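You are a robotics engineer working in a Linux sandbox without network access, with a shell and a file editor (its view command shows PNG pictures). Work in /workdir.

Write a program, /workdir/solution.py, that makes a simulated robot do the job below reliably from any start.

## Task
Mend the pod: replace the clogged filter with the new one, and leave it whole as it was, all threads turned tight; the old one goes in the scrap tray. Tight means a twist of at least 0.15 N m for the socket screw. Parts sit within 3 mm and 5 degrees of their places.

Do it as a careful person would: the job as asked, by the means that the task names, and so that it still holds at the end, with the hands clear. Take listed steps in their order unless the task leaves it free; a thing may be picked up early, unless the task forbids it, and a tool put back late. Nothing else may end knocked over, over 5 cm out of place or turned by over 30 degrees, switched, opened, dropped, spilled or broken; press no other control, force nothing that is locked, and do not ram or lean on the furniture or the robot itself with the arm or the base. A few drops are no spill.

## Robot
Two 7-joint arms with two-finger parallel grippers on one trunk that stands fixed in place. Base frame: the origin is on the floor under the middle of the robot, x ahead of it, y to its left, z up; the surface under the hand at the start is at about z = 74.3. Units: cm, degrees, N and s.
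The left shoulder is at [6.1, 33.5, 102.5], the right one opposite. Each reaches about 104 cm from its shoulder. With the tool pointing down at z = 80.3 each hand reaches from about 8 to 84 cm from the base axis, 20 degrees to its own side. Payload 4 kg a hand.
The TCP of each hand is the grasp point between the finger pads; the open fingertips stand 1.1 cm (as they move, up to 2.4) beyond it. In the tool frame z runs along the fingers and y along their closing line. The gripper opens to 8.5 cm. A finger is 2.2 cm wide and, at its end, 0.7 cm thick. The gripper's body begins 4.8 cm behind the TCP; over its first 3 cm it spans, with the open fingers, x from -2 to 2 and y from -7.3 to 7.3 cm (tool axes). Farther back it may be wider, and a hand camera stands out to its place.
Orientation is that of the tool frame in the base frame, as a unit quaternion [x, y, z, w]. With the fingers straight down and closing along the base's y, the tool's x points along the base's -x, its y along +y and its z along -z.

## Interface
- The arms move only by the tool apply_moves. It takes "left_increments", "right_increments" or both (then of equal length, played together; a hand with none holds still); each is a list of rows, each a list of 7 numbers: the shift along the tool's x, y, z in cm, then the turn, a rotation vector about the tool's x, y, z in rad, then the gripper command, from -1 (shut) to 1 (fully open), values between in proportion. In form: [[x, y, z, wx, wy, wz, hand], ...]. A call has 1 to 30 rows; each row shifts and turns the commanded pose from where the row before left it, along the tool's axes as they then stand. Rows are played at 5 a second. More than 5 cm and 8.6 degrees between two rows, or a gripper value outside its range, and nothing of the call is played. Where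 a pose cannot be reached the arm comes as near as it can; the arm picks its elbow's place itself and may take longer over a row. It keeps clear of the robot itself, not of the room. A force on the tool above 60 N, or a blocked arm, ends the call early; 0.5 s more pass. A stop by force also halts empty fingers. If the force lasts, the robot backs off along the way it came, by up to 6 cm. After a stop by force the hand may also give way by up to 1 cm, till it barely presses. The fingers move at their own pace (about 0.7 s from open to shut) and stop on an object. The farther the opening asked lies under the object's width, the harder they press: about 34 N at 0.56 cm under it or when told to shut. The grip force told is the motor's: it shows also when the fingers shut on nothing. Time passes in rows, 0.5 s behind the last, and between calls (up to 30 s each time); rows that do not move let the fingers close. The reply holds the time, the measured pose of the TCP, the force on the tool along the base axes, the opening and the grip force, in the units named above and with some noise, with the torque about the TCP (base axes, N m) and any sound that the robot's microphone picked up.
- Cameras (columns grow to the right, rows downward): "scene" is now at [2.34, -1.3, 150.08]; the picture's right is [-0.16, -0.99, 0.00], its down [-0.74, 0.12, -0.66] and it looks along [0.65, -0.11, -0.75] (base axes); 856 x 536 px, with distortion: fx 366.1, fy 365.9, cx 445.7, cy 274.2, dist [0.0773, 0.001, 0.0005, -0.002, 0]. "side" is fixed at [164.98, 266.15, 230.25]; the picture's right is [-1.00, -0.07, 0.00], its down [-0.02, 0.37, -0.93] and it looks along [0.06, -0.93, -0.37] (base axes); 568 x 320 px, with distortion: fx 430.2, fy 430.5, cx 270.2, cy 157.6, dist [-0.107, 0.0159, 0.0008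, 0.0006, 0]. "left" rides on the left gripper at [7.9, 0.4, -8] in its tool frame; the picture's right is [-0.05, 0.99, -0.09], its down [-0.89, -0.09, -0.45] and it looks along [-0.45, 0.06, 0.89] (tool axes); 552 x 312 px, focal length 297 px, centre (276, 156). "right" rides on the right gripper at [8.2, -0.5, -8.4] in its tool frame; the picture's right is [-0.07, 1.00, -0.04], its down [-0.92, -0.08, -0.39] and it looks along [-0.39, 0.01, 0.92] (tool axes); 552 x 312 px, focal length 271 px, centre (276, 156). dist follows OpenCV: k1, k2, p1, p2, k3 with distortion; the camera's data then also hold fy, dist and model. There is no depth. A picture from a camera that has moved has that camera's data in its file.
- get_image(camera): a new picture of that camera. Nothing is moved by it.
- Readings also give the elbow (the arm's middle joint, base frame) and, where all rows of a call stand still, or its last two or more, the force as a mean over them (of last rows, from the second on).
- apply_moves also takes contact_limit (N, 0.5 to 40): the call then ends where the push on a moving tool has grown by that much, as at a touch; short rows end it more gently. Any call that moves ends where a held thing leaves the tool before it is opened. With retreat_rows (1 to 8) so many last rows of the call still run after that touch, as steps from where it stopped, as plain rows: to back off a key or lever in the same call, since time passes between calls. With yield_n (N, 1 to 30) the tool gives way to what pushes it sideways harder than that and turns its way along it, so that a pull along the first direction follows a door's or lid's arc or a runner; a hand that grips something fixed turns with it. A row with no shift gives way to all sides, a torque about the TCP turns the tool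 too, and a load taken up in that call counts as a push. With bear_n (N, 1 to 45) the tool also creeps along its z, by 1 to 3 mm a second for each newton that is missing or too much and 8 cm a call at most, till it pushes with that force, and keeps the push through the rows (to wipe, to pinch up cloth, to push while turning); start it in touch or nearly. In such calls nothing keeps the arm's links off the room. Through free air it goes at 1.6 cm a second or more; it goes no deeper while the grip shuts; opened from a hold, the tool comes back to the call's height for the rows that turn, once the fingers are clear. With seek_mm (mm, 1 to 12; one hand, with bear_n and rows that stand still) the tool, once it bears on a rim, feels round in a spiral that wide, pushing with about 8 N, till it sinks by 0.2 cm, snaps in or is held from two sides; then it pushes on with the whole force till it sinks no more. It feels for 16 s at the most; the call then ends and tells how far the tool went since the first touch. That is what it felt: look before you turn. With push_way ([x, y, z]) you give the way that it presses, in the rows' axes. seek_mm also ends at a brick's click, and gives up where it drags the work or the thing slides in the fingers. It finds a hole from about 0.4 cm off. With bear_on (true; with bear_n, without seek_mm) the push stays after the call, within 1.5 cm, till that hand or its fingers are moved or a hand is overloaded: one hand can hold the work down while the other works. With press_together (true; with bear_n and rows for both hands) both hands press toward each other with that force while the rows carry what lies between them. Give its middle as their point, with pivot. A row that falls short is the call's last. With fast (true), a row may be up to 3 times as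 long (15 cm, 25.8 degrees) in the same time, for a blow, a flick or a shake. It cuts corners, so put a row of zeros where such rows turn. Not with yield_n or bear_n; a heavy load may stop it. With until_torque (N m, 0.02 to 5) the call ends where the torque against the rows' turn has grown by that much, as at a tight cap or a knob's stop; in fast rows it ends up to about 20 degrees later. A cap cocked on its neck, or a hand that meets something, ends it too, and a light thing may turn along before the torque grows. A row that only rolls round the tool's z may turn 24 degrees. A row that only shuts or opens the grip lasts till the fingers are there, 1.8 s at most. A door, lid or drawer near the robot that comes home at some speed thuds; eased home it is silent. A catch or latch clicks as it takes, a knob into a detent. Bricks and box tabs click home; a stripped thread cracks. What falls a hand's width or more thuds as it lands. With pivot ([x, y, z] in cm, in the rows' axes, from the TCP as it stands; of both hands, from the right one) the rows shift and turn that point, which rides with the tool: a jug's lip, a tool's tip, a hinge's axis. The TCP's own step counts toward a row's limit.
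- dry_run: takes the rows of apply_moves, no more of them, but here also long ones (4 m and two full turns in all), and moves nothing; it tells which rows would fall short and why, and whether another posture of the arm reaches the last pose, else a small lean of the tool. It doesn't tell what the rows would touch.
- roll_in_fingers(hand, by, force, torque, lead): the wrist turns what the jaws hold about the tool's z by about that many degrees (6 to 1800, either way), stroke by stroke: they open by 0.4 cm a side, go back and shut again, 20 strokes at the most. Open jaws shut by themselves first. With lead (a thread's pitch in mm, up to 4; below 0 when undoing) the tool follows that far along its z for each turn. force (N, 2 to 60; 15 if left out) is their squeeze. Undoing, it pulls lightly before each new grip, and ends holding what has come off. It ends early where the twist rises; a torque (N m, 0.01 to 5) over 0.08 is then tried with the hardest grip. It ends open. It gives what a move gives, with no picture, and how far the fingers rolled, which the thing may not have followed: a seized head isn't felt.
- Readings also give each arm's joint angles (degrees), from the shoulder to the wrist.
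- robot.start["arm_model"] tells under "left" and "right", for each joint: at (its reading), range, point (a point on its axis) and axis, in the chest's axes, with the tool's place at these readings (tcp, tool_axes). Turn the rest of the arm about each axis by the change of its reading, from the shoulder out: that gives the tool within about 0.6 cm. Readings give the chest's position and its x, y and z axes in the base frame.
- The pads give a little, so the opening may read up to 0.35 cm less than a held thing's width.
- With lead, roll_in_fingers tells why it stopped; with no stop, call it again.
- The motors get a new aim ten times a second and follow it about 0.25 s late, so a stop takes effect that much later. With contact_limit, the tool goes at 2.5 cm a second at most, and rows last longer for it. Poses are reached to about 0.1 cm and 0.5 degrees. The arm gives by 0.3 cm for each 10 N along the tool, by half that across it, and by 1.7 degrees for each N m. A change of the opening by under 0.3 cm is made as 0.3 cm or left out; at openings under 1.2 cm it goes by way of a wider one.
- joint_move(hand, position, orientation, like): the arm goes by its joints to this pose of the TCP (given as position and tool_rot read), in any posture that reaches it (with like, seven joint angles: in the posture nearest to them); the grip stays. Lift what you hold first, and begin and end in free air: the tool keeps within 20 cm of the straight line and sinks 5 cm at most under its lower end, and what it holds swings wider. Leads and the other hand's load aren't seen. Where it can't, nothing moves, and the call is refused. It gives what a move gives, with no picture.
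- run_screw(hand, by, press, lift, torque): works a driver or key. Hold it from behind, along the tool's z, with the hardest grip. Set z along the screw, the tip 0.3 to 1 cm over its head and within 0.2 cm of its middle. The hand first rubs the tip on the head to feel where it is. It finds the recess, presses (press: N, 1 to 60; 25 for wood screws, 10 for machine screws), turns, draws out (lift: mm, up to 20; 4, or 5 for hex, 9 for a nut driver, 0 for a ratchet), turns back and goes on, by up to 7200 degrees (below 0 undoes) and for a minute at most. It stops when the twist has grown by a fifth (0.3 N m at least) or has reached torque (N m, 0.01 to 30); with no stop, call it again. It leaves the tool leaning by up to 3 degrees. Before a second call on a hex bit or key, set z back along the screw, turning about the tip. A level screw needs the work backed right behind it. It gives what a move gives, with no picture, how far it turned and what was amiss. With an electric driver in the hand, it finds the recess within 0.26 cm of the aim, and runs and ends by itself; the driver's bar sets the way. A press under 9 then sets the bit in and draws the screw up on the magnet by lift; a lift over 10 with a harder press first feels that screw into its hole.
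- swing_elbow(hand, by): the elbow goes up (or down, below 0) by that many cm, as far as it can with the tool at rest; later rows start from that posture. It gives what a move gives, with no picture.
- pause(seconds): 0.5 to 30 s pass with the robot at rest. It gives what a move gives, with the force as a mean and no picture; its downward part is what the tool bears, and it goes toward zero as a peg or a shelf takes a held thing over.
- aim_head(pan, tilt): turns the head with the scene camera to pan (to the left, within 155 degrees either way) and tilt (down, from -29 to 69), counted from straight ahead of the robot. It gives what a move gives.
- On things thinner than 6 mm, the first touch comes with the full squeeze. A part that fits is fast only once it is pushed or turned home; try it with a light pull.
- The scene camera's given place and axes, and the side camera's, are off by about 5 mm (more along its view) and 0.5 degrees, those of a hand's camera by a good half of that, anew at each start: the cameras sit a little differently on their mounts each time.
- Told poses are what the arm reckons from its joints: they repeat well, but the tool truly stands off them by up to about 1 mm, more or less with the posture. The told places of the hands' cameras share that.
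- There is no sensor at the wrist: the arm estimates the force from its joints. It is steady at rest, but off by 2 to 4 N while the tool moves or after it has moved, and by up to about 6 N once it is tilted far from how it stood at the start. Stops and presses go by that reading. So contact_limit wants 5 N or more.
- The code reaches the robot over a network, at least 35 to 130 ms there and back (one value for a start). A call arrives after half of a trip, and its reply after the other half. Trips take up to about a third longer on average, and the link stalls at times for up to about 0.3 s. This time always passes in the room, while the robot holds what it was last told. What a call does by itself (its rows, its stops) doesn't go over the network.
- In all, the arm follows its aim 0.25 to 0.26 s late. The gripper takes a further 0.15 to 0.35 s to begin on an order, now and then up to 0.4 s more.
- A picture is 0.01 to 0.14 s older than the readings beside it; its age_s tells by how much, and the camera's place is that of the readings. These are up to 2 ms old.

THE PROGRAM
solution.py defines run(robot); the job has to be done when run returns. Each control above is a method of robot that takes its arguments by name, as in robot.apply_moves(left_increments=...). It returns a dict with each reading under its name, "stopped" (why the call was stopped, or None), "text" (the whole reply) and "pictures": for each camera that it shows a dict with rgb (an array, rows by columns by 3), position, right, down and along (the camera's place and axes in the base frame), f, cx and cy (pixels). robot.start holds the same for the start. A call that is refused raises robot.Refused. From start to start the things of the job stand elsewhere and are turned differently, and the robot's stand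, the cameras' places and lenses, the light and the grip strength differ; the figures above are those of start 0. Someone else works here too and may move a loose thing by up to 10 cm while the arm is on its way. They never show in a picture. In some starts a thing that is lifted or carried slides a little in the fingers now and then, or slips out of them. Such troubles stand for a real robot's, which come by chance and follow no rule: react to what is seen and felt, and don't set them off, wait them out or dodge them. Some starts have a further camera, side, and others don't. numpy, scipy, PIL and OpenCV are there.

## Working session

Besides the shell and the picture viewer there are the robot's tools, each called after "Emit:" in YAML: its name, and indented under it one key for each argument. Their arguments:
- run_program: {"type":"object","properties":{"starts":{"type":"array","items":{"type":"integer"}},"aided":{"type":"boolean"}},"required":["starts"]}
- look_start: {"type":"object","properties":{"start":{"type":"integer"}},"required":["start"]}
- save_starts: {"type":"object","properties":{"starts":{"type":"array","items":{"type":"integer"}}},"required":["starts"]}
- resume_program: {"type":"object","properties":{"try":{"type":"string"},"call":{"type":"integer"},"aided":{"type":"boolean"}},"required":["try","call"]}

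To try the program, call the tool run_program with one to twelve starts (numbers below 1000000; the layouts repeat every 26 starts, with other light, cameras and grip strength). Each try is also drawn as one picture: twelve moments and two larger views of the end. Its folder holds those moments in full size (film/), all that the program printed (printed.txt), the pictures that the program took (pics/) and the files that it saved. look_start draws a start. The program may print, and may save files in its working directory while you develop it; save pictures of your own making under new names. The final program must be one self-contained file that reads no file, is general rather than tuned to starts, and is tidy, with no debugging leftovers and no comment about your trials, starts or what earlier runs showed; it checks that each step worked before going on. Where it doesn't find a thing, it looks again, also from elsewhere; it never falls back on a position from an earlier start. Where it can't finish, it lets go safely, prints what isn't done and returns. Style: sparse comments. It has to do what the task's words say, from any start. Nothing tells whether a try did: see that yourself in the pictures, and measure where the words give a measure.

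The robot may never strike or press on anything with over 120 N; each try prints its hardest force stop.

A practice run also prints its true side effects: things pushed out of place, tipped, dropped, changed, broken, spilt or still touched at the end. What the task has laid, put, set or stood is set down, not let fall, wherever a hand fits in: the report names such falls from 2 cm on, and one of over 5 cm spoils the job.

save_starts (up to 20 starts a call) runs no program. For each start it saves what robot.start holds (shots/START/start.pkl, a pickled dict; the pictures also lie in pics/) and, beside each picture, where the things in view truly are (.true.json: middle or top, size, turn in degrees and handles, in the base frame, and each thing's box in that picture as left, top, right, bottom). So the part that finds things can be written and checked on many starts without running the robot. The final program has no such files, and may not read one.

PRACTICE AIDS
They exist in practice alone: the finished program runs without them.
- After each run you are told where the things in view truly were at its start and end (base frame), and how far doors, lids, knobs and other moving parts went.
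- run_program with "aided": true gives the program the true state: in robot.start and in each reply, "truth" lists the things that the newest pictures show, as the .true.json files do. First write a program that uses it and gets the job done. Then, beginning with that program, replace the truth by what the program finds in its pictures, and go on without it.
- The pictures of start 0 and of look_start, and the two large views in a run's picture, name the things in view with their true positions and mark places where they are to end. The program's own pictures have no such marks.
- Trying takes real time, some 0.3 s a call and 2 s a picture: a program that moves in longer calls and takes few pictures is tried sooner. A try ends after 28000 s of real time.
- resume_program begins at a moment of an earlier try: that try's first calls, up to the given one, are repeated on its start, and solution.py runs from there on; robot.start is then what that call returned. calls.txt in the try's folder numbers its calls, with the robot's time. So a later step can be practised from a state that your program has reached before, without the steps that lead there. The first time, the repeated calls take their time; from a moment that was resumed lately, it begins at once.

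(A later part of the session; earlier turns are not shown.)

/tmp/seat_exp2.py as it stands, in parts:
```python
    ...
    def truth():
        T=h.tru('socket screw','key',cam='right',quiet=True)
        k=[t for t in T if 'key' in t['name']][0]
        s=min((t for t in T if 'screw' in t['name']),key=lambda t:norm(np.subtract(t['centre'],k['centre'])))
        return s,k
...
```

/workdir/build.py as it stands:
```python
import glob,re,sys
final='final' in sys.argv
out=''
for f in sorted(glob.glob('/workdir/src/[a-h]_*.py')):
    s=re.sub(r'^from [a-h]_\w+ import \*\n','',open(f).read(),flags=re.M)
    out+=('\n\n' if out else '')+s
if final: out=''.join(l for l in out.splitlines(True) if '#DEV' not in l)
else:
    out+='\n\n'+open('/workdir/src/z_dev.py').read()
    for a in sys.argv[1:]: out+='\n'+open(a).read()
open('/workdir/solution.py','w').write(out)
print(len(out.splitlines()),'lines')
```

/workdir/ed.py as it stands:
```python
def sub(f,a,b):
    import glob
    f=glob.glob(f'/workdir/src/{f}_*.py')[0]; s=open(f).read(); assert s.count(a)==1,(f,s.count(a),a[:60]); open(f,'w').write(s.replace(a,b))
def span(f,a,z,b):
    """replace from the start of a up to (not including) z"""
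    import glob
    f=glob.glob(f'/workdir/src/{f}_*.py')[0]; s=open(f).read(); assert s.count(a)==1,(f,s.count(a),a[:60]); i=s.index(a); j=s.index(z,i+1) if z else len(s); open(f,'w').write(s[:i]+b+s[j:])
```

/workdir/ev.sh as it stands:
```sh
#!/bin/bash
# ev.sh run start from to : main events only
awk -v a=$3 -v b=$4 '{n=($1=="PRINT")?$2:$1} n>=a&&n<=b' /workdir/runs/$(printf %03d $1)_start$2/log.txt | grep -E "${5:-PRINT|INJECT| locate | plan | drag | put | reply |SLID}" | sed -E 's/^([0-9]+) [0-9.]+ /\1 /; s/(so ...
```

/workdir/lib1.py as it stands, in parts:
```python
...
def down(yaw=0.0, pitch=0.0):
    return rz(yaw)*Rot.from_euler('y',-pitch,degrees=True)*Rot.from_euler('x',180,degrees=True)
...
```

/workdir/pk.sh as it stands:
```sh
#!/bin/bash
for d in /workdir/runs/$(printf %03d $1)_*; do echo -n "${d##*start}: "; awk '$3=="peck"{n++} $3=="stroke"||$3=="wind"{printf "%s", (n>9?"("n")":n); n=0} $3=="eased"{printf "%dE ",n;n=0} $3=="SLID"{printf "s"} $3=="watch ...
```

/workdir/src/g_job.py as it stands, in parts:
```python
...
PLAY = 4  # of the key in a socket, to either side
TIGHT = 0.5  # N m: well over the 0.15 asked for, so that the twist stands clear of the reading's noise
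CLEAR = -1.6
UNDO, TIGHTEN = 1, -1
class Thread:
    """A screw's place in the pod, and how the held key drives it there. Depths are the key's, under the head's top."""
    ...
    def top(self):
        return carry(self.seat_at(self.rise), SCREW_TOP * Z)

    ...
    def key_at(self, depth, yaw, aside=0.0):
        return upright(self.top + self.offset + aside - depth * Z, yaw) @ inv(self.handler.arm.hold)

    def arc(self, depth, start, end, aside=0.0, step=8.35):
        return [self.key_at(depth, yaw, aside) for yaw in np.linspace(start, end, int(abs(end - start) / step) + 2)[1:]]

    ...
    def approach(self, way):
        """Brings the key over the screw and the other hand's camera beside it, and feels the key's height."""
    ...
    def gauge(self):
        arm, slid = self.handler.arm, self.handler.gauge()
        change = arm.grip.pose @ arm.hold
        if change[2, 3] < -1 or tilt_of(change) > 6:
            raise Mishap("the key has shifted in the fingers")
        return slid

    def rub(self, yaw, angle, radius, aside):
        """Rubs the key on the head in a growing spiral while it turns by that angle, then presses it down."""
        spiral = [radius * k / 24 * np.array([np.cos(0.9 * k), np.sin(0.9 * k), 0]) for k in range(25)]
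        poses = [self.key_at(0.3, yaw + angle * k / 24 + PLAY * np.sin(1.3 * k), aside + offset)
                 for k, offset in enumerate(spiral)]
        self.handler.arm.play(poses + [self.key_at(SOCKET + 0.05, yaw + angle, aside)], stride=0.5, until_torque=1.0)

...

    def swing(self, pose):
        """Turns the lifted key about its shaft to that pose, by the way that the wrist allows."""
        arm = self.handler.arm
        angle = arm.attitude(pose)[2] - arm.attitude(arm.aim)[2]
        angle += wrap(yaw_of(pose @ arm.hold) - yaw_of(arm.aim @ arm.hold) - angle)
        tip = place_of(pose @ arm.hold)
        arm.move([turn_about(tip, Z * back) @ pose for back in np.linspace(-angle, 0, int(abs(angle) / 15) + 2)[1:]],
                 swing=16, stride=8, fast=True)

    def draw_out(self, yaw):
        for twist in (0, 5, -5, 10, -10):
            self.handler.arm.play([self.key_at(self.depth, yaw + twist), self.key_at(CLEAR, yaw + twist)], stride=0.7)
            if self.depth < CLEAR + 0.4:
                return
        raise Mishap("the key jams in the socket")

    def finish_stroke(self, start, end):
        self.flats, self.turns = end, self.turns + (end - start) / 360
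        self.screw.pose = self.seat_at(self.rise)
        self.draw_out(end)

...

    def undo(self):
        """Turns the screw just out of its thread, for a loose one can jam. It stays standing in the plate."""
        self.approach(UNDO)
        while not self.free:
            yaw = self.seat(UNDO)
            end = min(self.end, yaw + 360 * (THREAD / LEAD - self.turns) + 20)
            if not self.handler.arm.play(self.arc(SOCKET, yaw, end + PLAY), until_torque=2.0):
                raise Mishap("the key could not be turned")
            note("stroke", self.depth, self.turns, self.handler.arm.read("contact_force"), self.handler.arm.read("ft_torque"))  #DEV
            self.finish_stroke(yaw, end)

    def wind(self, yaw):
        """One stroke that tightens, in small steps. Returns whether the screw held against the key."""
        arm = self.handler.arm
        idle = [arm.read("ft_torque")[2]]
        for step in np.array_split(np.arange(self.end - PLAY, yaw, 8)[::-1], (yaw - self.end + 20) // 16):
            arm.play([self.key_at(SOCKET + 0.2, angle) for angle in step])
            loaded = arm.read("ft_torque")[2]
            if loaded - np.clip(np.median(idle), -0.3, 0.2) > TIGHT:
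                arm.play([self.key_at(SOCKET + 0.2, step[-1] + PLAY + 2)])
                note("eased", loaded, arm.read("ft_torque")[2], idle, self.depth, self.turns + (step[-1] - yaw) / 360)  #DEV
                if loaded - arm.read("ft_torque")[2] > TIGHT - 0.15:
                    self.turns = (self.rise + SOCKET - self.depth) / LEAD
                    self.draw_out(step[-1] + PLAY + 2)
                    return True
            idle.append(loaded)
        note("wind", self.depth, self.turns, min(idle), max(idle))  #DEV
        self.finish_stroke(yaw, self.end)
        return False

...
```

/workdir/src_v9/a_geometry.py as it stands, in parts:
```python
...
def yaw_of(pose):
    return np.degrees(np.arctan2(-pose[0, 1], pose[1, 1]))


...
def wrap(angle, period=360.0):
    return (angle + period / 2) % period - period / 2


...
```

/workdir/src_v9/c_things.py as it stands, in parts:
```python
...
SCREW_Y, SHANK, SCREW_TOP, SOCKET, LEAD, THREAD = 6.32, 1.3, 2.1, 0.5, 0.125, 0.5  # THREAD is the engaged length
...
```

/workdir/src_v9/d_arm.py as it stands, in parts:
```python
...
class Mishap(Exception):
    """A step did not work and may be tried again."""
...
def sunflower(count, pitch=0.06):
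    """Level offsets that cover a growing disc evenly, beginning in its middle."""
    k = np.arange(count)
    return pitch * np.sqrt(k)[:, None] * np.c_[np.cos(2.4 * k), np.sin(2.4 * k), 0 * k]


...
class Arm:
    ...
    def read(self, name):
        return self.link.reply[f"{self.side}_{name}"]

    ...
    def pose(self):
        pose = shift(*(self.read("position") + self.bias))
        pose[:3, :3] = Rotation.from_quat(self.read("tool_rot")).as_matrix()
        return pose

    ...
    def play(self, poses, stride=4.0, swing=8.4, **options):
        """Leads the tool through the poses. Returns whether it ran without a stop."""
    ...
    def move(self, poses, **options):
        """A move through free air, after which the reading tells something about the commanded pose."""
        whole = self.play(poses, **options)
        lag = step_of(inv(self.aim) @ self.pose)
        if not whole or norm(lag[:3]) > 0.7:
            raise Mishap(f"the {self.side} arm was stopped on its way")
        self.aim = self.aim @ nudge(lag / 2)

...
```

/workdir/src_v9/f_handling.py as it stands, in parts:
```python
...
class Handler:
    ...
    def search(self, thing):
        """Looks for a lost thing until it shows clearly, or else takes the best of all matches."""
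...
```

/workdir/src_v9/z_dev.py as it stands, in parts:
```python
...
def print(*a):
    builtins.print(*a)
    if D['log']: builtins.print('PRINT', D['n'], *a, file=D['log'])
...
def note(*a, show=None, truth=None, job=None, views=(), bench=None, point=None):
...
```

Emit:
run_program:
  starts: [5217,43,69,95,121,147]
  aided: true

```text
start 5217: the program ran to its end; ended at 3593 s after 2594 calls; force stops 0; side effects: none; picture: runs/047_start5217/film.png
truly, at the start (base frame, cm): new filter middle [65.2, -38.3, 76.4], turned -134.0 degrees; suction plate middle [71.9, -18.3, 82.7], turned -105.0 degrees; socket screw middle [73.5, -12.2, 81.6], turned -105.0 degrees; socket screw middle [70.3, -24.4, 81.6], turned -105.0 degrees; scrap tray top [61.5, -55.4, 75.3], turned -120.0 degrees; scrap tray middle [61.5, -55.4, 76.3], turned -120.0 degrees; tee handle hex key middle [79.1, 11.3, 81.2], turned -105.0 degrees
truly, at the end (base frame, cm): new filter middle [72.0, -18.3, 81.0], turned -89.0 degrees; suction plate middle [71.9, -18.3, 82.7], turned -105.0 degrees; socket screw middle [73.5, -12.2, 81.6], turned 48.0 degrees; socket screw middle [70.3, -24.4, 81.6], turned -55.0 degrees; clogged filter middle [61.6, -55.5, 76.8], turned -179.0 degrees; scrap tray top [61.5, -55.4, 75.3], turned -120.0 degrees; scrap tray middle [61.5, -55.4, 76.3], turned -120.0 degrees
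Trying again: the key has shifted in the fingers.
Trying again: the key could not be turned.
Trying again: the key could not be turned.
Trying again: the key could not be turned.
Trying again: the key could not be turned.
Trying again: the key could not be turned.
Trying again: the key could not be turned.
Trying again: the socket screw is not where it should be.
Trying again: the key has shifted in the fingers.
The pod is mended.
t 3592.7 calls 2594 cpu 279

start 43: the program ran to its end; ended at 1631 s after 1344 calls; force stops 0; side effects: none; picture: runs/047_start43/film.png
truly, at the start (base frame, cm): new filter middle [65.3, -38.3, 76.4], turned -134.0 degrees; suction plate middle [71.9, -18.3, 82.7], turned -105.0 degrees; socket screw middle [73.5, -12.2, 81.6], turned -105.0 degrees; scrap tray top [61.5, -55.3, 75.3], turned -120.0 degrees; scrap tray middle [61.5, -55.3, 76.3], turned -120.0 degrees
truly, at the end (base frame, cm): suction plate middle [71.9, -18.3, 82.7], turned -105.0 degrees; socket screw middle [73.5, -12.2, 81.6], turned -122.0 degrees; clogged filter middle [61.6, -55.3, 76.8], turned 169.0 degrees; scrap tray top [61.5, -55.3, 75.3], turned -120.0 degrees; scrap tray middle [61.5, -55.3, 76.3], turned -120.0 degrees
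Trying again: the touch valve slipped out of the fingers.
Trying again: the touch valve cannot be put there as it is held.
Trying again: the socket screw is not where it should be.
Trying again: the key has shifted in the fingers.
The pod is mended.
t 1631.2 calls 1344 cpu 97

start 69: the program ran to its end; ended at 1535 s after 1286 calls; force stops 0; side effects: none; picture: runs/047_start69/film.png
truly, at the start (base frame, cm): new filter middle [65.2, -38.3, 76.4], turned -134.0 degrees; suction plate middle [71.9, -18.3, 82.7], turned -105.0 degrees; socket screw middle [73.5, -12.2, 81.6], turned -105.0 degrees; socket screw middle [70.3, -24.4, 81.6], turned -105.0 degrees; scrap tray top [61.5, -55.4, 75.3], turned -120.0 degrees; scrap tray middle [61.5, -55.4, 76.3], turned -120.0 degrees
truly, at the end (base frame, cm): suction plate middle [71.9, -18.3, 82.7], turned -105.0 degrees; socket screw middle [73.5, -12.2, 81.6], turned -103.0 degrees; socket screw middle [70.3, -24.4, 81.6], turned -114.0 degrees; clogged filter middle [61.7, -55.5, 76.8], turned 180.0 degrees; scrap tray top [61.5, -55.4, 75.3], turned -120.0 degrees; scrap tray middle [61.5, -55.4, 76.3], turned -120.0 degrees
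The pod is mended.
t 1535.3 calls 1286 cpu 62

start 95: the program ran to its end; ended at 1713 s after 1352 calls; force stops 0; side effects: none; picture: runs/047_start95/film.png
truly, at the start (base frame, cm): new filter middle [65.3, -38.3, 76.4], turned -134.0 degrees; suction plate middle [71.9, -18.3, 82.7], turned -105.0 degrees; socket screw middle [73.5, -12.2, 81.6], turned -105.0 degrees; socket screw middle [70.3, -24.4, 81.6], turned -105.0 degrees; scrap tray top [61.5, -55.3, 75.3], turned -120.0 degrees; tee handle hex key middle [79.1, 11.4, 81.2], turned -105.0 degrees; scrap tray middle [61.5, -55.3, 76.3], turned -120.0 degrees
truly, at the end (base frame, cm): new filter middle [72.0, -18.2, 81.0], turned -89.0 degrees; suction plate middle [71.9, -18.3, 82.7], turned -105.0 degrees; socket screw middle [73.5, -12.2, 81.6], turned -126.0 degrees; clogged filter middle [61.7, -55.4, 76.8], turned 171.0 degrees; scrap tray top [61.5, -55.3, 75.3], turned -120.0 degrees; scrap tray middle [61.5, -55.3, 76.3], turned -120.0 degrees
Trying again: the key has shifted in the fingers.
Trying again: the key has shifted in the fingers.
The pod is mended.
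t 1712.7 calls 1352 cpu 67

start 121: the program ran to its end; ended at 2121 s after 1738 calls; force stops 0; side effects: none; picture: runs/047_start121/film.png
truly, at the start (base frame, cm): new filter middle [65.2, -38.3, 76.4], turned -134.0 degrees; suction plate middle [71.9, -18.3, 82.7], turned -105.0 degrees; socket screw middle [73.5, -12.2, 81.6], turned -105.0 degrees; socket screw middle [70.3, -24.4, 81.6], turned -105.0 degrees; scrap tray top [61.5, -55.4, 75.3], turned -120.0 degrees; scrap tray middle [61.5, -55.4, 76.3], turned -120.0 degrees
truly, at the end (base frame, cm): suction plate middle [71.9, -18.3, 82.7], turned -105.0 degrees; socket screw middle [73.5, -12.2, 81.6], turned -115.0 degrees; socket screw middle [70.3, -24.4, 81.6], turned -130.0 degrees; clogged filter middle [61.6, -55.4, 76.8], turned -180.0 degrees; scrap tray top [61.5, -55.4, 75.3], turned -120.0 degrees; scrap tray middle [61.5, -55.4, 76.3], turned -120.0 degrees
Trying again: the key has shifted in the fingers.
Trying again: the key has shifted in the fingers.
Trying again: the touch valve slipped out of the fingers.
Trying again: the key has shifted in the fingers.
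Trying again: the key has shifted in the fingers.
Trying again: the key has shifted in the fingers.
The pod is mended.
t 2120.7 calls 1738 cpu 86

start 147: the program ran to its end; ended at 2759 s after 2082 calls; force stops 0; side effects: none; picture: runs/047_start147/film.png
truly, at the start (base frame, cm): new filter middle [65.2, -38.3, 76.4], turned -134.0 degrees; suction plate middle [71.9, -18.3, 82.7], turned -105.0 degrees; socket screw middle [73.5, -12.2, 81.6], turned -105.0 degrees; socket screw middle [70.3, -24.4, 81.6], turned -105.0 degrees; scrap tray top [61.5, -55.4, 75.3], turned -120.0 degrees; tee handle hex key middle [79.1, 11.3, 81.2], turned -105.0 degrees; scrap tray middle [61.5, -55.4, 76.3], turned -120.0 degrees
truly, at the end (base frame, cm): new filter middle [71.9, -18.3, 81.0], turned -90.0 degrees; suction plate middle [71.9, -18.3, 82.7], turned -104.0 degrees; socket screw middle [73.5, -12.2, 81.6], turned 153.0 degrees; socket screw middle [70.3, -24.4, 81.6], turned -55.0 degrees; clogged filter middle [61.7, -55.5, 76.8], turned -179.0 degrees; scrap tray top [61.5, -55.4, 75.3], turned -120.0 degrees; scrap tray middle [61.5, -55.4, 76.3], turned -120.0 degrees
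Trying again: the socket screw does not come away.
Trying again: the socket screw does not come away.
Trying again: the socket screw is not where it should be.
Trying again: the key has shifted in the fingers.
Trying again: the hex key slipped out of the fingers.
Trying again: the left arm was stopped on its way.
Trying again: a screw holds before its head is down.
The pod is mended.
t 2759.2 calls 2082 cpu 138
```

```bash
cd /workdir && ./pk.sh 47; cat > pe.sh <<'E'
#!/bin/bash
W=150 ./ev.sh $1 $2 $3 $4 "PRINT|peck|stroke|wind|felt|eased|reply" | awk '$2=="peck"{printf "%s%s>%s ", substr($3,1,1),$4,$5; next} $2=="stroke"||$2=="wind"{printf "[%s %s t%s] ",$1,$3,$4; next} {print "\n"$0}' | grep -v '^$' | cut -c1-${C:-1500}
E
cat > ty.sh <<'E'
#!/bin/bash
awk -v a=$3 -v b=$4 '$1>=a && $1<=b' /workdir/runs/$(printf %03d $1)_start$2/truth.txt | awk 'NR%2==1' | python3 -c "
import sys,re
for l in sys.stdin:
    s=re.findall(r'socscr \[(\S+) (\S+) (\S+)\] y(\S+) t(\S+)',l); k=re.findall(r'hexkey \[(\S+) (\S+) (\S+)\] y(\S+) t(\S+)',l)
    if k and s:
        k=k[0]; s=min(s,key=lambda s:abs(float(s[1])-float(k[1])))
        if abs(float(k[1])-float(s[1]))<3: print(l.split()[0],'z'+s[2][1:-1],'y'+s[3][:-2],'t'+s[4],'r%d'%int((float(k[3])-float(s[3])+30)%60-30),'d%d,%d'%(round(10*(float(k[0])-float(s[0]))),round(10*(float(k[1])-float(s[1])))),'t'+k[4],end='|')
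"; echo
E
chmod +x pe.sh ty.sh; ./pe.sh 47 5217 0 1500
```

```text
121:  K44: w111111111[!120]  w K43: w K44: w1111111111111111 w1111111[!377]  w K43: wr K43: w1111111111111111111 w S24: S25: P26: V25:[!691]  V25: F25: F25: V25: P25:rrrrrs S25: S24: K43: w11111111111111111111111111E  w31[!1235]  w K44: w K43: w1111111111[!1426]  w K44: w K43: w[!1494]  w K43: w K43: w1111111111111E  w[!1735] [!1738] 
147:  K67: w11111111111141111111 w1111111111111111111111111 w S39:[!469]  K67: w1112 w S40:[!578]  K66: w11411 w[!687]  S32:s S40: P38: V38: F39: F39: V38: P43: S38: S40: K66: w5E 011E 01E 01E 051E 011E 0E 0E 01E 0E 011E 01E 01E 011111E 011E 01E 0E  w[!1298]  wrrr K66: w K66:[!1374]  K66:[!1391] s P64:rrrrrrrrrrrrrrrrrrrrrrrrrrrr K66: w2E 01E  w1111[!1642]  wrr K66: w K66: w1E 01E 0E 01E 01E 01E 0E 011E 01E 011E 01E 01E 0E 0E 01E 0E 01E 01E 01E 011E 0E 0E 01E 0211E 01E 0E 01E 01E 0E 0E 01E  w[!2081] [!2082] 
43:  K41: w1111111111111111111111111 w1111111111111111111111111 w S20: S19: P20: V19:[!516]  S38:[!540] r K19: F19: F18: K19: P21: S19:[!697]  S20: K40: w11111111111111E  w11[!982]  w K40: w K41: w11111111111111111111111E  w[!1343] [!1344] 
5217:  K75: w2511212212211211111111[!298]  wrrr K75: w K75: w71[!474]  wrrrr K76: wr K75: w[!642]  w K76: w K75: w[!758]  w K75: w K75: w[!881]  wrrrr K76: w K76: w[!1001]  wrrrr K76: w K75: w[!1107]  w K76: w K76: w5111 w11111111111111112111111111 w[!1484]  S35: S38: P35: V31: F34: F33: V29: P38: S37: S32: K75: w1111114111111111111111111E  w21111111E 0111111111111311[!2434]  w K75: wrrrrrrrrr K75: w11E  w[!2593] [!2594] 
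69:  K44: w1111111111111111111111111 w1111111111111111111111111 w S26: S26: P34: V26: F26: F26: V29: P35: S27: S26: K44: w1111111111111111111111111E  w3111111111111111111111111E  w[!1285] [!1286] 
95:  K67: w21111111111111111111111111 w1111111111111111111[!396]  w K67: w K67: w[!464]  w K67: w K68: w111111 w S38: S39: P39: V33: F39:s F40: V39: P39: S38: S39: K67: w1111111111111E  w11111111111111111111111111E  w[!1351] [!1352] 
51 felt .09 [-1.90 -1.50 2.90]
T-.05>-.08 T-.03>.43 [68 .43 t.00] F-.03>-.03 F-.00>-.00 F-.06>-.05 T-.03>-.06 T.39>.39 [103 .37 t.00] F.43>.43 [110 .40 t.11] F.46>.46 [117 .45 t.27] F-.05>-.05 F-.07>.40 [132 .41 t.44] F-.01>.44 [140 .41 t.61] F-.07>-.07 F-.04>.46 [155 .41 t.77] F-.01>.00 F.45>.45 [169 .40 t.94] F.42>.42 [176 .41 t1.11] F.00>.00 F.07>.42 [191 .41 t1.27] F-.04>-.04 F-.02>.45 [206 .42 t1.44] F-.01>.42 [214 .38 t1.61] F-.05>.41 [222 .37 t1.77] F.07>.29 F.44>.44 [236 .40 t1.94] F.40>.40 [243 .37 t2.11] F.42>.42 [250 .37 t2.27] F.43>.43 [257 .40 t2.44] F.43>.43 [264 .41 t2.61] F.08>.43 [272 .42 t2.77] F-.07>.38 [280 .37 t2.94] F.43>.43 [287 .38 t3.11] F.40>.40 [294 .38 t3.27] 
PRINT 298 key has shifted in the fingers.
386 felt .14 [-1.60 -2.10 1.20]
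F.01>.02 F-.00>-.01 F-.03>-.03 T-.04>-.05 T.05>.05 T-.10>-.12 T.10>.46 [438 .44 t3.44] F-.07>.41 [446 .38 t3.44] F-.06>-.04 F-.03>-.04 F-.01>-.02 T.45>.45 
474 reply undo [stopped in row 4 (left hand): the torque grew by the amount asked; the commanded pose is now the measured one]
PRINT 474 key could not be turned.
475 reply creep [stopped in row 4 (left hand): the force on the tool changed by as much as was asked; the commanded pose now lies on the row's line, a
569 felt .12 [-2.80 -2.20 2.00]
F-.05>-.04 F-.04>-.04 F-.04>-.04 T-.01>-.02 T-.08>.04 T-.02>.05 T-.03>-.06 T-.08>.01 T-.03>-.04 
641 reply rub [stopped in row 12 (left hand): the torque grew by the amount asked; the commanded pose is now the measured one]
T-.02>.44 
642 reply undo [stopped in row 2 (left hand): the torque grew by the amount asked; the commanded pose is now the measured one]
PRINT 642 key could not be turned.
643 reply creep [stopped in row 3 (left hand): the force on the tool changed by as much as was asked; the commanded pose now lies on the row's line, a
721 felt .13 [-2.10 -1.80 2.50]
F-.07>-.06 F-.07>-.06 F-.01>-.01 T-.05>-.08 T.42>.42 
758 reply undo [stopped in row 3 (left hand): the torque grew by the amount asked; the commanded pose is now the measured one]
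PRINT 758 key could not be turned.
759 reply creep [stopped in row 4 (left hand): the force on the tool changed by as much as was asked; the commanded pose now lies on the row's line, a
834 felt .05 [-.60 -2.40 2.10]
843 felt .11 [-.40 -1.00 3.70]
F.01>.02 F-.06>.05 F-.05>-.05 T-.06>-.09 
880 reply rub [stopped in row 13 (left hand): the torque grew by the amount asked; the commanded pose is now the measured one]
T.29>.33 
881 reply undo [stopped in row 3 (left hand): the torque grew by the amount asked; the commanded pose is now the measured one]
PRINT 881 key could not be turned.
970 felt .11 [-1.50 -2.40 2.70]
F-.06>.05 F-.02>-.01 F-.06>-.06 
1000 reply rub [stopped in row 23 (left hand): the torque grew by the amount asked; the commanded pose is now the measured one]
T.05>.40 
1001 reply undo [stopped in row 2 (left hand): the torque grew by the amount asked; the commanded pose is now the measured one]
PRINT 1001 key could not be turned.
1090 felt .13 [-1.40 -2.80 2.60]
F-.01>-.01 F.08>.47 
1107 reply undo [stopped in row 3 (left hand): the torque grew by the amount asked; the commanded pose is now the measured one]
PRINT 1107 key could not be turned.
1108 reply creep [stopped in row 3 (left hand): the force on the tool changed by as much as was asked; the commanded pose now lies on the row's line, 
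1183 felt .12 [-2.60 -2.60 1.80]
F-.03>-.04 F-.04>-.04 F-.06>-.04 T-.05>-.08 T.05>.36 [1221 .36 t3.61] F.54>.54 [1228 .41 t3.61] F.52>.52 [1235 .45 t3.77] F.54>.54 [1242 .52 t3.94] 
1254 felt .13 [-1.40 -1.50 2.50]
T.07>.34 [1264 .46 t.00] F.06>.46 [1272 .41 t.00] F.47>.47 [1279 .43 t.17] F.47>.47 [1286 .41 t.33] F.48>.48 [1293 .44 t.50] F.05>.44 [1301 .42 t.67] F.47>.47 [1308 .43 t.83] F.50>.50 [1315 .46 t1.00] F.47>.47 [1323 .44 t1.17] F.48>.48 [1330 .43 t1.33] F.48>.48 [1337 .42 t1.50] F.47>.47 [1344 .44 t1.67] F.51>.51 [1351 .46 t1.83] F.17>.52 [1359 .47 t2.00] F.48>.48 [1366 .45 t2.17] F.53>.53 [1373 .49 t2.33] F.02>.10 F.12>.43 [1390 .47 t2.50] F.48>.48 [1397 .44 t2.67] F.50>.50 [1404 .48 t2.83] F-.02>.44 [1413 .41 t3.00] F.47>.47 [1421 .45 t3.17] F.06>.49 [1429 .45 t3.33] F.43>.43 [1436 .41 t3.50] F.45>.45 [1443 .42 t3.67] F.51>.51 [1450 .48 t3.83] F.51>.51 [1457 .53 t4.00] 
PRINT 1484 socket screw is not where it should be.
```

```bash
cd /workdir && ./ty.sh 47 5217 50 660; echo; ./ty.sh 47 5217 720 1245; awk '$1>=472 && $1<=480 || $1>=640 && $1<=646' runs/047_start5217/trace.txt | cut -c1-160
```

```text
53 z1.6 y-105 t0 r0 d-2,-1 t1|56 z1.6 y-105 t0 r0 d-1,-1 t1|63 z1.7 y-72 t0 r-11 d0,-1 t1|71 z1.7 y-45 t0 r0 d0,1 t1|78 z1.7 y-46 t0 r1 d-1,1 t1|85 z1.7 y-47 t0 r2 d-1,0 t1|92 z1.7 y-51 t0 r6 d1,0 t1|99 z1.7 y-24 t0 r2 d0,-1 t1|106 z1.7 y15 t0 r0 d0,1 t1|113 z1.7 y74 t0 r1 d0,1 t1|120 z1.7 y136 t0 r-1 d0,-1 t1|127 z1.7 y136 t0 r-1 d0,-1 t1|135 z1.7 y-167 t0 r2 d1,0 t1|143 z1.8 y-107 t0 r2 d0,-1 t1|150 z1.8 y-110 t0 r5 d1,0 t1|158 z1.8 y-46 t0 r1 d0,1 t1|165 z1.8 y-47 t0 r2 d-1,2 t1|172 z1.8 y14 t0 r1 d0,2 t1|179 z1.8 y73 t0 r2 d0,1 t1|186 z1.8 y69 t0 r6 d-1,3 t1|194 z1.9 y134 t0 r1 d0,1 t1|201 z1.9 y128 t0 r7 d-1,3 t1|209 z1.9 y-166 t0 r1 d0,1 t1|217 z1.9 y-106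 t0 r1 d-1,1 t1|225 z1.9 y-45 t0 r0 d0,2 t1|232 z1.9 y-44 t0 r-1 d-2,1 t1|239 z1.9 y15 t0 r0 d-1,2 t1|246 z2.0 y73 t0 r2 d0,0 t0|253 z2.0 y134 t0 r1 d0,1 t0|260 z2.0 y-167 t0 r2 d0,0 t1|267 z2.0 y-106 t0 r1 d0,1 t1|275 z2.0 y-46 t0 r1 d0,1 t1|283 z2.1 y14 t0 r1 d-1,1 t1|290 z2.1 y74 t0 r1 d-1,0 t1|297 z2.1 y133 t0 r2 d0,1 t0|379 z2.1 y133 t0 r2 d-1,0 t0|388 z2.1 y133 t0 r2 d-1,-1 t1|391 z2.1 y133 t0 r2 d0,-2 t1|398 z2.1 y144 t0 r-9 d0,-1 t1|405 z2.1 y154 t0 r-19 d0,-1 t1|412 z2.1 y164 t0 r-29 d-1,-2 t1|419 z2.1 y-163 t0 r20 d0,-1 t1|426 z2.1 y-128 t0 r-15 d0,-1 t0|433 z2.1 y-107 t0 r2 d0,0 t1|441 z2.1 y-47 t0 r2 d-1,-1 t0|449 z2.1 y27 t0 r-12 d0,-1 t1|456 z2.1 y30 t0 r-15 d-1,1 t1|463 z2.1 y18 t0 r-3 d0,-2 t0|470 z2.1 y18 t0 r-3 d0,-1 t1|562 z2.1 y27 t0 r-12 d0,0 t1|571 z2.1 y27 t0 r-12 d-1,-2 t1|574 z2.1 y27 t0 r-12 d0,-2 t2|581 z2.1 y24 t0 r-9 d-2,0 t1|588 z2.1 y25 t0 r-10 d0,-3 t1|595 z2.1 y23 t0 r-8 d0,-2 t0|602 z2.1 y27 t0 r10 d1,-1 t1|609 z2.1 y25 t0 r12 d0,-1 t0|616 z2.1 y26 t0 r-11 d1,1 t0|623 z2.1 y27 t0 r10 d-1,-2 t1|630 z2.1 y26 t0 r11 d2,-1 t0|637 z2.1 y27 t0 r-12 d-1,1 t0|

723 z2.1 y36 t0 r-21 d0,-1 t1|726 z2.1 y36 t0 r-21 d0,-1 t1|733 z2.1 y37 t0 r-22 d-1,-1 t0|740 z2.1 y36 t0 r-21 d-1,-3 t1|747 z2.1 y37 t0 r-22 d0,-2 t1|754 z2.1 y37 t0 r0 d0,-2 t1|827 z2.1 y43 t0 r-28 d1,0 t1|836 z2.1 y43 t0 r-28 d0,1 t2|845 z2.1 y43 t0 r-28 d0,-2 t1|848 z2.1 y43 t0 r-28 d1,-1 t1|855 z2.1 y38 t0 r-23 d-1,0 t2|862 z2.1 y43 t0 r-28 d1,-3 t1|869 z2.1 y42 t0 r-27 d0,-2 t0|876 z2.1 y43 t0 r-6 d0,0 t0|963 z2.1 y57 t0 r18 d1,0 t0|972 z2.1 y57 t0 r18 d-2,-3 t1|975 z2.1 y57 t0 r18 d1,-1 t1|982 z2.1 y57 t0 r18 d0,-1 t1|989 z2.1 y54 t0 r21 d1,-1 t1|996 z2.1 y56 t0 r19 d0,-2 t1|1083 z2.1 y75 t0 r0 d0,1 t0|1092 z2.1 y75 t0 r0 d1,-1 t1|1095 z2.1 y75 t0 r0 d0,-1 t1|1102 z2.1 y75 t0 r0 d0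,-1 t1|1176 z2.1 y81 t0 r-6 d1,0 t0|1185 z2.1 y81 t0 r-6 d0,-1 t1|1188 z2.1 y81 t0 r-6 d1,-1 t1|1195 z2.1 y64 t0 r11 d-1,-1 t0|1202 z2.1 y68 t0 r7 d0,-3 t1|1209 z2.1 y68 t0 r7 d0,-2 t1|1216 z2.1 y68 t0 r29 d0,-1 t0|1224 z2.9 y80 t0 r-5 d0,-8 t0|
472 698.2 move seat l [73.37 -12.01 93.84] d [0.04 0.02 -0.03] [0.01 -0.20 0.18] F [-2.1, -1.2, 4.3] 0.27 w 2.2 75.4 [4, 70, -63, 45, 29, 50, 42] 
473 699.2 seat undo l [73.34 -11.99 93.12] d [0.01 0.04 0.10] [0.34 0.02 -0.25] F [0.5, -1.0, 6.2] 0.19 w 2.2 75.4 [4, 70, -63, 45, 29, 50, 43] 
474 700.5 undo drive l [73.22 -12.08 93.14] d [-0.12 0.04 0.07] [-0.10 0.28 -50.64] F [0.8, -0.4, 4.6] -0.64 w 2.2 75.6 [7, 61, -46, 58, 21, 33, 28] ['stopped i
475 701.8 creep recover l [73.28 -12.08 93.20] d [0.06 0.00 -1.94] [-0.15 0.10 1.21] F [-0.9, -2.7, 4.0] 0.31 w 2.2 75.7 [7, 60, -45, 59, 20, 32, 26] ["stopped 
476 703.3 creep recover l [73.25 -12.12 93.48] d [-0.02 -0.04 -0.12] [0.43 -0.15 0.48] F [0.1, -0.2, 5.6] 0.07 w 2.2 75.6 [8, 60, -44, 59, 21, 32, 25] 
477 705.4 creep recover l [73.18 -12.12 95.10] d [-0.04 -0.04 -0.04] [0.41 -0.09 0.62] F [-2.0, -3.5, 3.3] 0.28 w 2.2 75.5 [8, 59, -45, 57, 20, 35, 27] 
478 709.4 move travel r [36.34 -50.44 111.88] d [-0.07 -0.05 0.09] [-0.22 0.05 -0.02] F [-0.5, 0.8, -0.3] 0.12 w 8.53 0.0 [-40, 5, -11, 88, 1, 87, -1] 
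479 712.8 move travel l [79.00 11.31 91.88] d [-0.03 0.09 0.10] [0.23 -0.23 0.22] F [-4.2, -2.7, 1.2] 0.01 w 2.2 76.5 [39, 50, 21, 72, 29, 30, -66] 
480 718.3 move travel r [75.70 -3.23 94.58] d [-0.05 0.12 -0.09] [-0.01 0.04 0.28] F [-1.7, 3.1, -3.0] 0.09 w 8.53 0.1 [-6, 60, -26, 58, -40, 52, -52] 
640 918.1 seat undo l [73.29 -11.82 93.53] d [0.01 0.06 0.57] [-0.04 -0.02 -0.00] F [-2.9, -0.5, 8.7] 0.33 w 2.2 75.8 [2, 75, -77, 47, 45, 51, 36] 
641 921.3 rub seat l [73.21 -11.95 93.07] d [0.01 0.17 0.11] [0.36 0.23 -42.35] F [-1.8, -2.0, 2.4] -0.08 w 2.2 75.5 [3, 64, -58, 63, 48, 32, 6] ['stopped in ro
642 922.3 undo drive l [73.06 -11.94 93.07] d [-0.13 0.19 0.06] [0.02 0.61 -45.37] F [-1.6, -1.9, 4.2] -0.13 w 2.23 75.7 [3, 64, -58, 63, 48, 32, 4] ['stopped i
643 923.6 creep recover l [73.10 -11.93 93.19] d [0.04 0.01 -1.88] [-0.12 -0.18 2.09] F [-4.5, -2.7, 3.9] 0.44 w 2.2 76.0 [4, 62, -55, 65, 49, 30, 0] ["stopped 
644 924.5 creep recover l [73.14 -11.98 93.54] d [0.05 -0.05 -0.05] [0.12 0.23 0.01] F [-2.1, -3.8, 3.4] 0.36 w 2.2 75.4 [4, 62, -56, 64, 48, 31, 0] 
645 925.7 creep recover l [73.19 -11.97 94.99] d [0.13 -0.03 -0.08] [0.31 -0.23 0.32] F [-1.2, -2.0, 0.7] 0.13 w 2.2 75.6 [4, 62, -58, 62, 47, 34, 4] 
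646 929.6 move travel r [36.38 -50.39 111.88] d [-0.03 0.00 0.09] [-0.19 0.16 -0.02] F [0.0, 1.1, -0.1] 0.03 w 8.53 0.0 [-40, 6, -12, 88, 1, 87, -2] 
```

```bash
cd /workdir && C=700 ./pe.sh 47 147 0 720; ./ty.sh 47 147 50 680 | sed 's/ t0 r/ r/g; s/ t[0-9]|/|/g' | cut -c1-2200
```

```text
51 felt .06 [-2.70 1.50 -2.20]
T.44>.44 [60 .51 t.00] F.05>.43 [68 .52 t.17] F.49>.49 [75 .53 t.33] F.45>.45 [82 .50 t.50] F.47>.47 [89 .54 t.67] F.08>.47 [97 .51 t.83] F.47>.47 [104 .51 t1.00] F.50>.50 [111 .54 t1.17] F.14>.45 [119 .52 t1.33] F.53>.53 [126 .58 t1.50] F.50>.50 [133 .56 t1.67] F.01>.46 [141 .54 t1.83] F-.21>-.10 F.11>.12 F.06>.06 T.07>.51 [170 .53 t2.87] F.53>.53 [177 .59 t2.87] F.05>.53 [185 .58 t3.04] F.23>.58 [193 .62 t3.21] F.51>.51 [200 .58 t3.37] F.52>.52 [207 .60 t3.54] F.53>.53 [214 .61 t3.71] F.10>.59 [222 .66 t3.87] 
234 felt .12 [-3.10 .00 -1.70]
T.47>.47 [243 .53 t.00] F.42>.42 [250 .48 t.17] F.44>.44 [257 .50 t.33] F.08>.46 [265 .53 t.50] F.52>.52 [272 .55 t.67] F.53>.53 [279 .56 t.83] F.50>.50 [286 .54 t1.00] F.34>.34 [293 .36 t1.17] F.50>.50 [300 .52 t1.33] F.48>.48 [307 .55 t1.50] F.13>.49 [315 .56 t1.67] F.51>.51 [322 .56 t1.83] F.46>.46 [329 .48 t2.00] F.15>.48 [337 .53 t2.17] F.53>.53 [344 .57 t2.33] F.04>.51 [352 .57 t2.50] F.47>.47 [359 .53 t2.67] F.50>.50 [366 .53 t2.83] F.07>.48 [374 .51 t3.00] F.56>.56 [381 .57 t3.17] F.04>.49 [389 .50 t3.33] F.01>.47 [399 .47 t3.50] F.09>.49 [407 .52 t3.67] F.52>.52 [414 .56 t3.83] F.51>.51 [421 .54 t4.00] 
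455 reply creep [stopped in row 4 (right hand): the force on the tool changed by as much as was asked; the commanded pose now lies on the row's line, 
458 reply creep [stopped in row 4 (right hand): the force on the tool changed by as much as was asked; the commanded pose now lies on the row's line, 
461 reply creep [stopped in row 5 (right hand): the force on the tool changed by as much as was asked; the commanded pose now lies on the row's line, 
PRINT 469 socket screw does not come away.
490 felt .07 [-3.10 1.60 -1.70]
F.14>.49 [500 .52 t3.54] F.49>.49 [507 .51 t3.57] F.15>.51 [515 .51 t3.74] F.15>.14 F.18>.49 [530 .55 t3.90] 
564 reply creep [stopped in row 4 (right hand): the force on the tool changed by as much as was asked; the commanded pose now lies on the row's line, 
567 reply creep [stopped in row 4 (right hand): the force on the tool changed by as much as was asked; the commanded pose now lies on the row's line, 
570 reply creep [stopped in row 5 (right hand): the force on the tool changed by as much as was asked; the commanded pose now lies on the row's line, 
PRINT 578 socket screw does not come away.
599 felt .08 [-5.10 -.30 -1.10]
F-.06>.42 [609 .41 t3.56] F.09>.45 [617 .49 t3.57] F-.02>-.02 F-.02>-.02 F-.03>-.02 
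645 reply rub [stopped in row 26 (left hand): the torque grew by the amount asked; the commanded pose is now the measured one]
T.09>.47 [646 .47 t3.74] F.60>.60 [653 .56 t3.74] F.53>.53 [660 .58 t3.90] 
PRINT 687 socket screw is not where it should be.
53 z1.6 y-105 r0 d-1,0|56 z1.6 y-105 r0 d0,0|63 z1.7 y-46 r1 d-1,0|71 z1.7 y15 r0 d0,0|78 z1.7 y75 r0 d0,0|85 z1.7 y135 r0 d-2,0|92 z1.7 y-165 r0 d-1,0|100 z1.8 y-105 r0 d-1,0|107 z1.8 y-46 r1 d0,-1|114 z1.8 y15 r0 d-1,-1|122 z1.8 y74 r1 d-1,0|129 z1.9 y135 r0 d-1,1|136 z1.9 y-165 r0 d-1,-1|144 z1.9 y-105 r0 d-1,-1|151 z1.9 y-99 r-6 d-1,0|158 z1.9 y-95 r-10 d-2,-1|165 z1.9 y-85 r-20 d-1,1|173 z1.9 y-44 r-1 d-1,0|180 z1.9 y15 r0 d0,0|188 z2.0 y75 r0 d-1,0|196 z2.0 y135 r0 d-1,0|203 z2.0 y-165 r0 d-1,0|210 z2.0 y-105 r0 d-2,0|217 z2.0 y-45 r0 d-1,-1|227 z1.6 y-105 r0 d1,-4|236 z1.6 y-105 r0 d1,-1|239 z1.6 y-105 r0 d1,-1|246 z1.7 y-46 r1 d-2,-1|253 z1.7 y15 r0 d0,-1|260 z1.7 y74 r1 d1,0|268 z1.7 y135 r0 d-1,0|275 z1.7 y-165 r0 d0,0|282 z1.8 y-105 r0 d0,-1|289 z1.8 y-46 r1 d-1,-1|296 z1.8 y14 r1 d-1,0|303 z1.8 y75 r0 d0,1|310 z1.9 y135 r0 d0,0|318 z1.9 y-165 r0 d0,-1|325 z1.9 y-105 r0 d0,0|332 z1.9 y-45 r0 d0,0|340 z1.9 y14 r1 d0,0|347 z2.0 y75 r0 d1,-1|355 z2.0 y135 r0 d-2,0|362 z2.0 y-165 r0 d0,0|369 z2.0 y-106 r1 d0,0|377 z2.0 y-46 r1 d0,-1|384 z2.1 y14 r1 d-1,-1|394 z2.1 y78 r-3 d0,-1|402 z2.1 y135 r0 d0,-1|410 z2.1 y-165 r0 d0,0|417 z2.1 y-105 r-1 d0,0|484 z2.1 y14 r11 d0,-1|493 z2.1 y14 r11 d-1,0|496 z2.1 y14 r1 d1,1|504 z2.1 y24 r1 d-1,-1|511 z2.1 y85 r0 d-1,1|519 z2.1 y145 r0 d0,-1|526 z2.1 y153 r-8 d-2,0|592 z2.1 y-158 r3 d0,-1|601 z2.1 y-158 r3 d-1,-1|604 z2.1 y-158 r-2 d0,1|612 z2.1 y-155 r0 d1,0|620 z2.1 y-97 r2 d-1,0|627 z2.1 y-107 r12 d-1,1|634 z2.1 y-107 r12 d-1,-2|641 z2.1 y-105 r10 d1,-2|649 z5.5 y8 t76 r17 d-83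,-26|656 z5.5 y8 t76 r17 d-83,-27|
```

```bash
cd /workdir && C=300 ./pe.sh 47 147 900 1060; echo ...;  C=300 ./pe.sh 47 147 1270 1650; ./ty.sh 47 147 900 1650 | sed 's/ t0 r/ r/g; s/ t[0-9]|/|/g' | cut -c1-1500
```

```text
943 felt .18 [-3.30 1.10 -2.10]
T.02>.28 T.05>.01 T.12>.15 T.06>.11 T.17>.37 
982 eased .71 .60 [.54] .51 3.99
[982 .51 t4.00] F.20>.49 [994 .46 t4.00] F.63>.63 
1007 eased .84 .70 [.42 .52 .52 .56 .58] .60 3.66
[1007 .60 t3.83] F.05>.54 
1021 eased .80 .49 [.15 .04 .47 .56 .66] .46 3.49
[1021 .46 t3.67] F.16>.59 
1035 eased .75 .66 [.06 .39 .57 .55 .68] .56 3.32
[1035 .56 t3.50] F.08>.09 F.09>.09 F.17>.22 
...
1271 eased .72 .42 [.26 .21] .58 .74
1273 eased 1.21 .44 [.26 .21 .72] .58 .70
1285 felt .13 [-3.00 .10 -1.60]
T.14>.07 
PRINT 1298 key has shifted in the fingers.
1374 reply move [stopped in row 13 (left hand): the held thing left the tool; the commanded pose is now the measured one]
PRINT 1374 hex key slipped out of the fingers.
PRINT 1391 left arm was stopped on its way.
1571 felt .11 [-3.00 1.50 -5.70]
T.14>.05 T-.01>.40 
1589 eased .79 .51 [.72] .41 3.99
[1589 .41 t4.00] F.58>.58 
1599 eased .89 .33 [.25 .49] .57 3.91
1610 felt .12 [-3.00 -.80 -3.30]
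F.07>.47 [1620 .53 t3.47] F.49>.49 [1627 .49 t3.64] F.43>.43 [1634 .50 t3.80] F.54>.54 [1641 .56 t3.97] 
PRINT 1642 Trying again: a screw holds before its head is down.
937 z2.1 y-180 r14 d1,0|946 z2.1 y-180 r15 d-1,0|949 z2.1 y-180 r15 d0,1|956 z2.1 y138 r-25 d-1,2|963 z2.1 y122 r-9 d-1,0|970 z2.1 y83 r-8 d0,0|977 z2.1 y61 r-8 d-2,1|986 z2.1 y16 r-1 d0,0|999 z2.1 y-43 r-2 d-1,0|1012 z2.0 y-102 r-3 d0,0|1026 z2.0 y-161 r-4 d0,0|1040 z2.0 y138 r-3 d-1,0|1047 z2.0 y121 r14 d-1,1|1054 z2.0 y106 r29 d0,-1|1061 z2.0 y99 r-24 d-1,0|1068 z2.0 y46 r7 d-1,2|1076 z2.0 y14 r1 d0,-2|1088 z1.9 y-43 r-2 d-1,-2|1101 z1.9 y-103 r-2 d0,0|1116 z1.9 y-161 r-4 d0,-1|1130 z1.9 y138 r-3 d1,-1|1143 z1.9 y77 r-2 d0,0|1156 z1.8 y17 r-2 d0,0|1168 z1.8 y-41 r-4 d1,-1|1181 z1.8 y-104 r-1 d-1,0|1193 z1.8 y-163 r-2 d0,0|1204 z1.8 y135 r0 d-1,0|1216 z1.7 y77 r-2 d0,1|1228 z1.7 y18 r-3 d0,0|1242 z1.7 y-43 r-2 d0,0|1253 z1.7 y-102 r-3 d0,0|1266 z1.7 y-161 r-4 d-1,-1|1279 z2.1 y-88 r-17 d1,0|1288 z2.1 y-88 r-16 d-1,-1|1291 z2.1 y-88 r-17 d0,0|1298 z2.1 y-150 r23 d1,-2|1564 z2.1 y-150 r-15 d-1,0|1573 z2.1 y-150 r-15 d-1,0|1576 z2.1 y-150 r-15 d0,0|1583 z2.1 y153 r20 d-1,1|1593 z2.1 y136 r-1 d-1,0|1603 z2.1 y110 r25 d1,-4|1612 z2.1 y110 r25 d0,-1|1615 z2.1 y110 r25 d0,0|1623 z2.1 y-165 r0 d0,-1|1630 z2.1 y-104 r-1 d0,-1|1637 z2.1 y-46 r1 d0,-1|
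```

```bash
cd /workdir && cat > t28.py <<'E'
import glob,re,numpy as np,sys
T=[];F=[]
for f in sorted(glob.glob('runs/0*/log.txt')):
    if int(f[5:8])<int(sys.argv[1]): continue
    st=int(f.split('start')[1].split('/')[0])
    for l in open(f):
        m=re.search(r'^(\d+) \S+ eased (\S+) (\S+) \[(.*)\] (\S+) (\S+)',l)
        if m:
            a,b,d,t=map(float,(m[2],m[3],m[5],m[6]))
            (T if a-b>0.35 else F).append((a,a-b,t,d,st%26,int(f[5:8]),st,int(m[1])))
T=np.array(T);F=np.array(F); np.set_printoptions(suppress=True,precision=2,linewidth=200)
print(len(T),'diff',np.quantile(T[:,1],[0,.05,.25,.5,.75,.95,1]),'loaded',np.quantile(T[:,0],[0,.05,.5,.95,1]),'turns',np.quantile(T[:,2],[0,.05,.25,.5,.75,.95,1]))
print(T[(T[:,2]>.35)|(T[:,2]<-.4)])
for lay in sorted(set(F[:,4])):
    a=F[F[:,4]==lay]; far=a[a[:,2]>.8]
    print('layout',int(lay),len(a),len(far),np.sort(far[:,1])[::-1][:14])
E
python3 t28.py 36; grep -il "crack" runs/*/trace.txt runs/*/printed.txt 2>/dev/null | head; grep -ho "sound[^]]*" runs/04*/trace.txt | sed 's/[0-9.]\+//g' | sort | uniq -c | sort -rn | head
```

```text
137 diff [0.38 0.45 0.59 0.69 0.8  1.01 1.19] loaded [0.25 0.46 0.75 1.07 1.21] turns [-0.21 -0.12 -0.04  0.    0.08  0.27  3.91]
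[[   1.11    0.57    1.62    0.66   17.     46.   5217.   2258.  ]
 [   1.21    0.77    0.7     0.58   17.     47.    147.   1273.  ]
 [   0.89    0.56    3.91    0.57   17.     47.    147.   1599.  ]
 [   0.9     0.79    0.44    0.51   17.     47.    147.   2054.  ]]
layout 4 1 0 []
layout 17 48 42 [0.31 0.31 0.28 0.27 0.25 0.25 0.25 0.25 0.24 0.23 0.23 0.22 0.22 0.21]
```

```bash
cd /workdir && python3 - <<'E'
from ed import *
span('g','    def rub(self, yaw','    def swing(self, pose):','''    def yaw_near(self, yaw):
        return yaw + wrap(yaw_of(self.handler.bench.key.pose) - yaw)

    def rub(self, yaw, angle, radius, aside):
        """Rubs the key on the head in a growing spiral while it turns by that angle, then presses it down."""
        spiral = [radius * k / 24 * np.array([np.cos(0.9 * k), np.sin(0.9 * k), 0]) for k in range(25)]
        poses = [self.key_at(0.3, yaw + angle * k / 24 + PLAY * np.sin(1.3 * k), aside + offset)
                 for k, offset in enumerate(spiral)] + [self.key_at(SOCKET + 0.05, yaw + angle, aside)]
        return self.handler.arm.play(poses, stride=0.5, until_torque=1.0)

    @property
    def seated(self):
        return self.depth > 0.6 * SOCKET

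    def seat(self, way):
        """Gets the key into the socket, at the angle of its flats if that is known. Returns the key's yaw.

        A loose screw turns along with the rubbing key, so the angles vary and its height corrects the count of turns.
        """
        arm, rises = self.handler.arm, [0, 0]
        tries = [(22 if k % 3 else 0, 60, 0.25, aside) for k, aside in enumerate(sunflower(24))]
        if self.flats is not None:
            flats = ((self.flats - self.start) * way + 2) % 60 - 2
            tries = [(flats, flats, 0.4, aside) for aside in sunflower(3, 0.1)] + tries
        for first, last, radius, aside in tries:
            yaw = self.start + way * first
            self.swing(self.key_at(CLEAR, yaw, aside))
            self.gauge()
            arm.move([self.key_at(-0.3, yaw, aside)])
            arm.play([self.key_at(SOCKET + 0.05, yaw, aside)], stride=0.5)
            pressed = self.depth  #DEV
            if not self.seated:
                whole = self.rub(yaw, way * (last - first), radius, aside)
                yaw = self.start + way * last if whole else self.yaw_near(yaw) - 2 * PLAY * way
            note("peck", last != first, pressed, self.depth, aside[:2], self.offset)  #DEV
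            if self.seated:
                self.offset[:2] += 0.7 * (self.handler.bench.key.pose[:2, 3] - self.top[:2] - self.offset[:2])
                return yaw
            rises.append(min(self.rise - self.depth - 0.08, THREAD))
            if min(rises[-3:]) > self.rise:
                self.turns = min(rises[-3:]) / LEAD
            self.draw_out(yaw)
        raise Mishap("the key does not go into the socket")

''')
span('g','    def undo(self):','    def wind(self, yaw):','''    def undo(self):
        """Turns the screw just out of its thread, for past its end it can jam. It stays standing in the plate."""
        self.approach(UNDO)
        while not self.free:
            yaw = self.seat(UNDO)
            end = min(self.end, yaw + 360 * (THREAD / LEAD - self.turns) + 20)
            if not self.handler.arm.play(self.arc(SOCKET, yaw, end + PLAY), until_torque=2.0):
                if self.rise < THREAD / 2:
                    raise Mishap("the key could not be turned")
                yaw = end = self.yaw_near((yaw + end) / 2) - 2 * PLAY
                self.turns = THREAD / LEAD + 0.1
            note("stroke", self.depth, self.turns, self.handler.arm.read("contact_force"), self.handler.arm.read("ft_torque"))  #DEV
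            self.finish_stroke(yaw, end)

''')
sub('g','> TIGHT - 0.15:','> TIGHT - 0.07:')
E
cat > inject_j.py <<'E'
_init = Thread.__init__
def _i(self, handler, screw, side):
    _init(self, handler, screw, side); self.turns = -0.6 if side > 0 else -1.0
Thread.__init__ = _i
E
python3 build.py inject_j.py
```

```text
2061 lines
```

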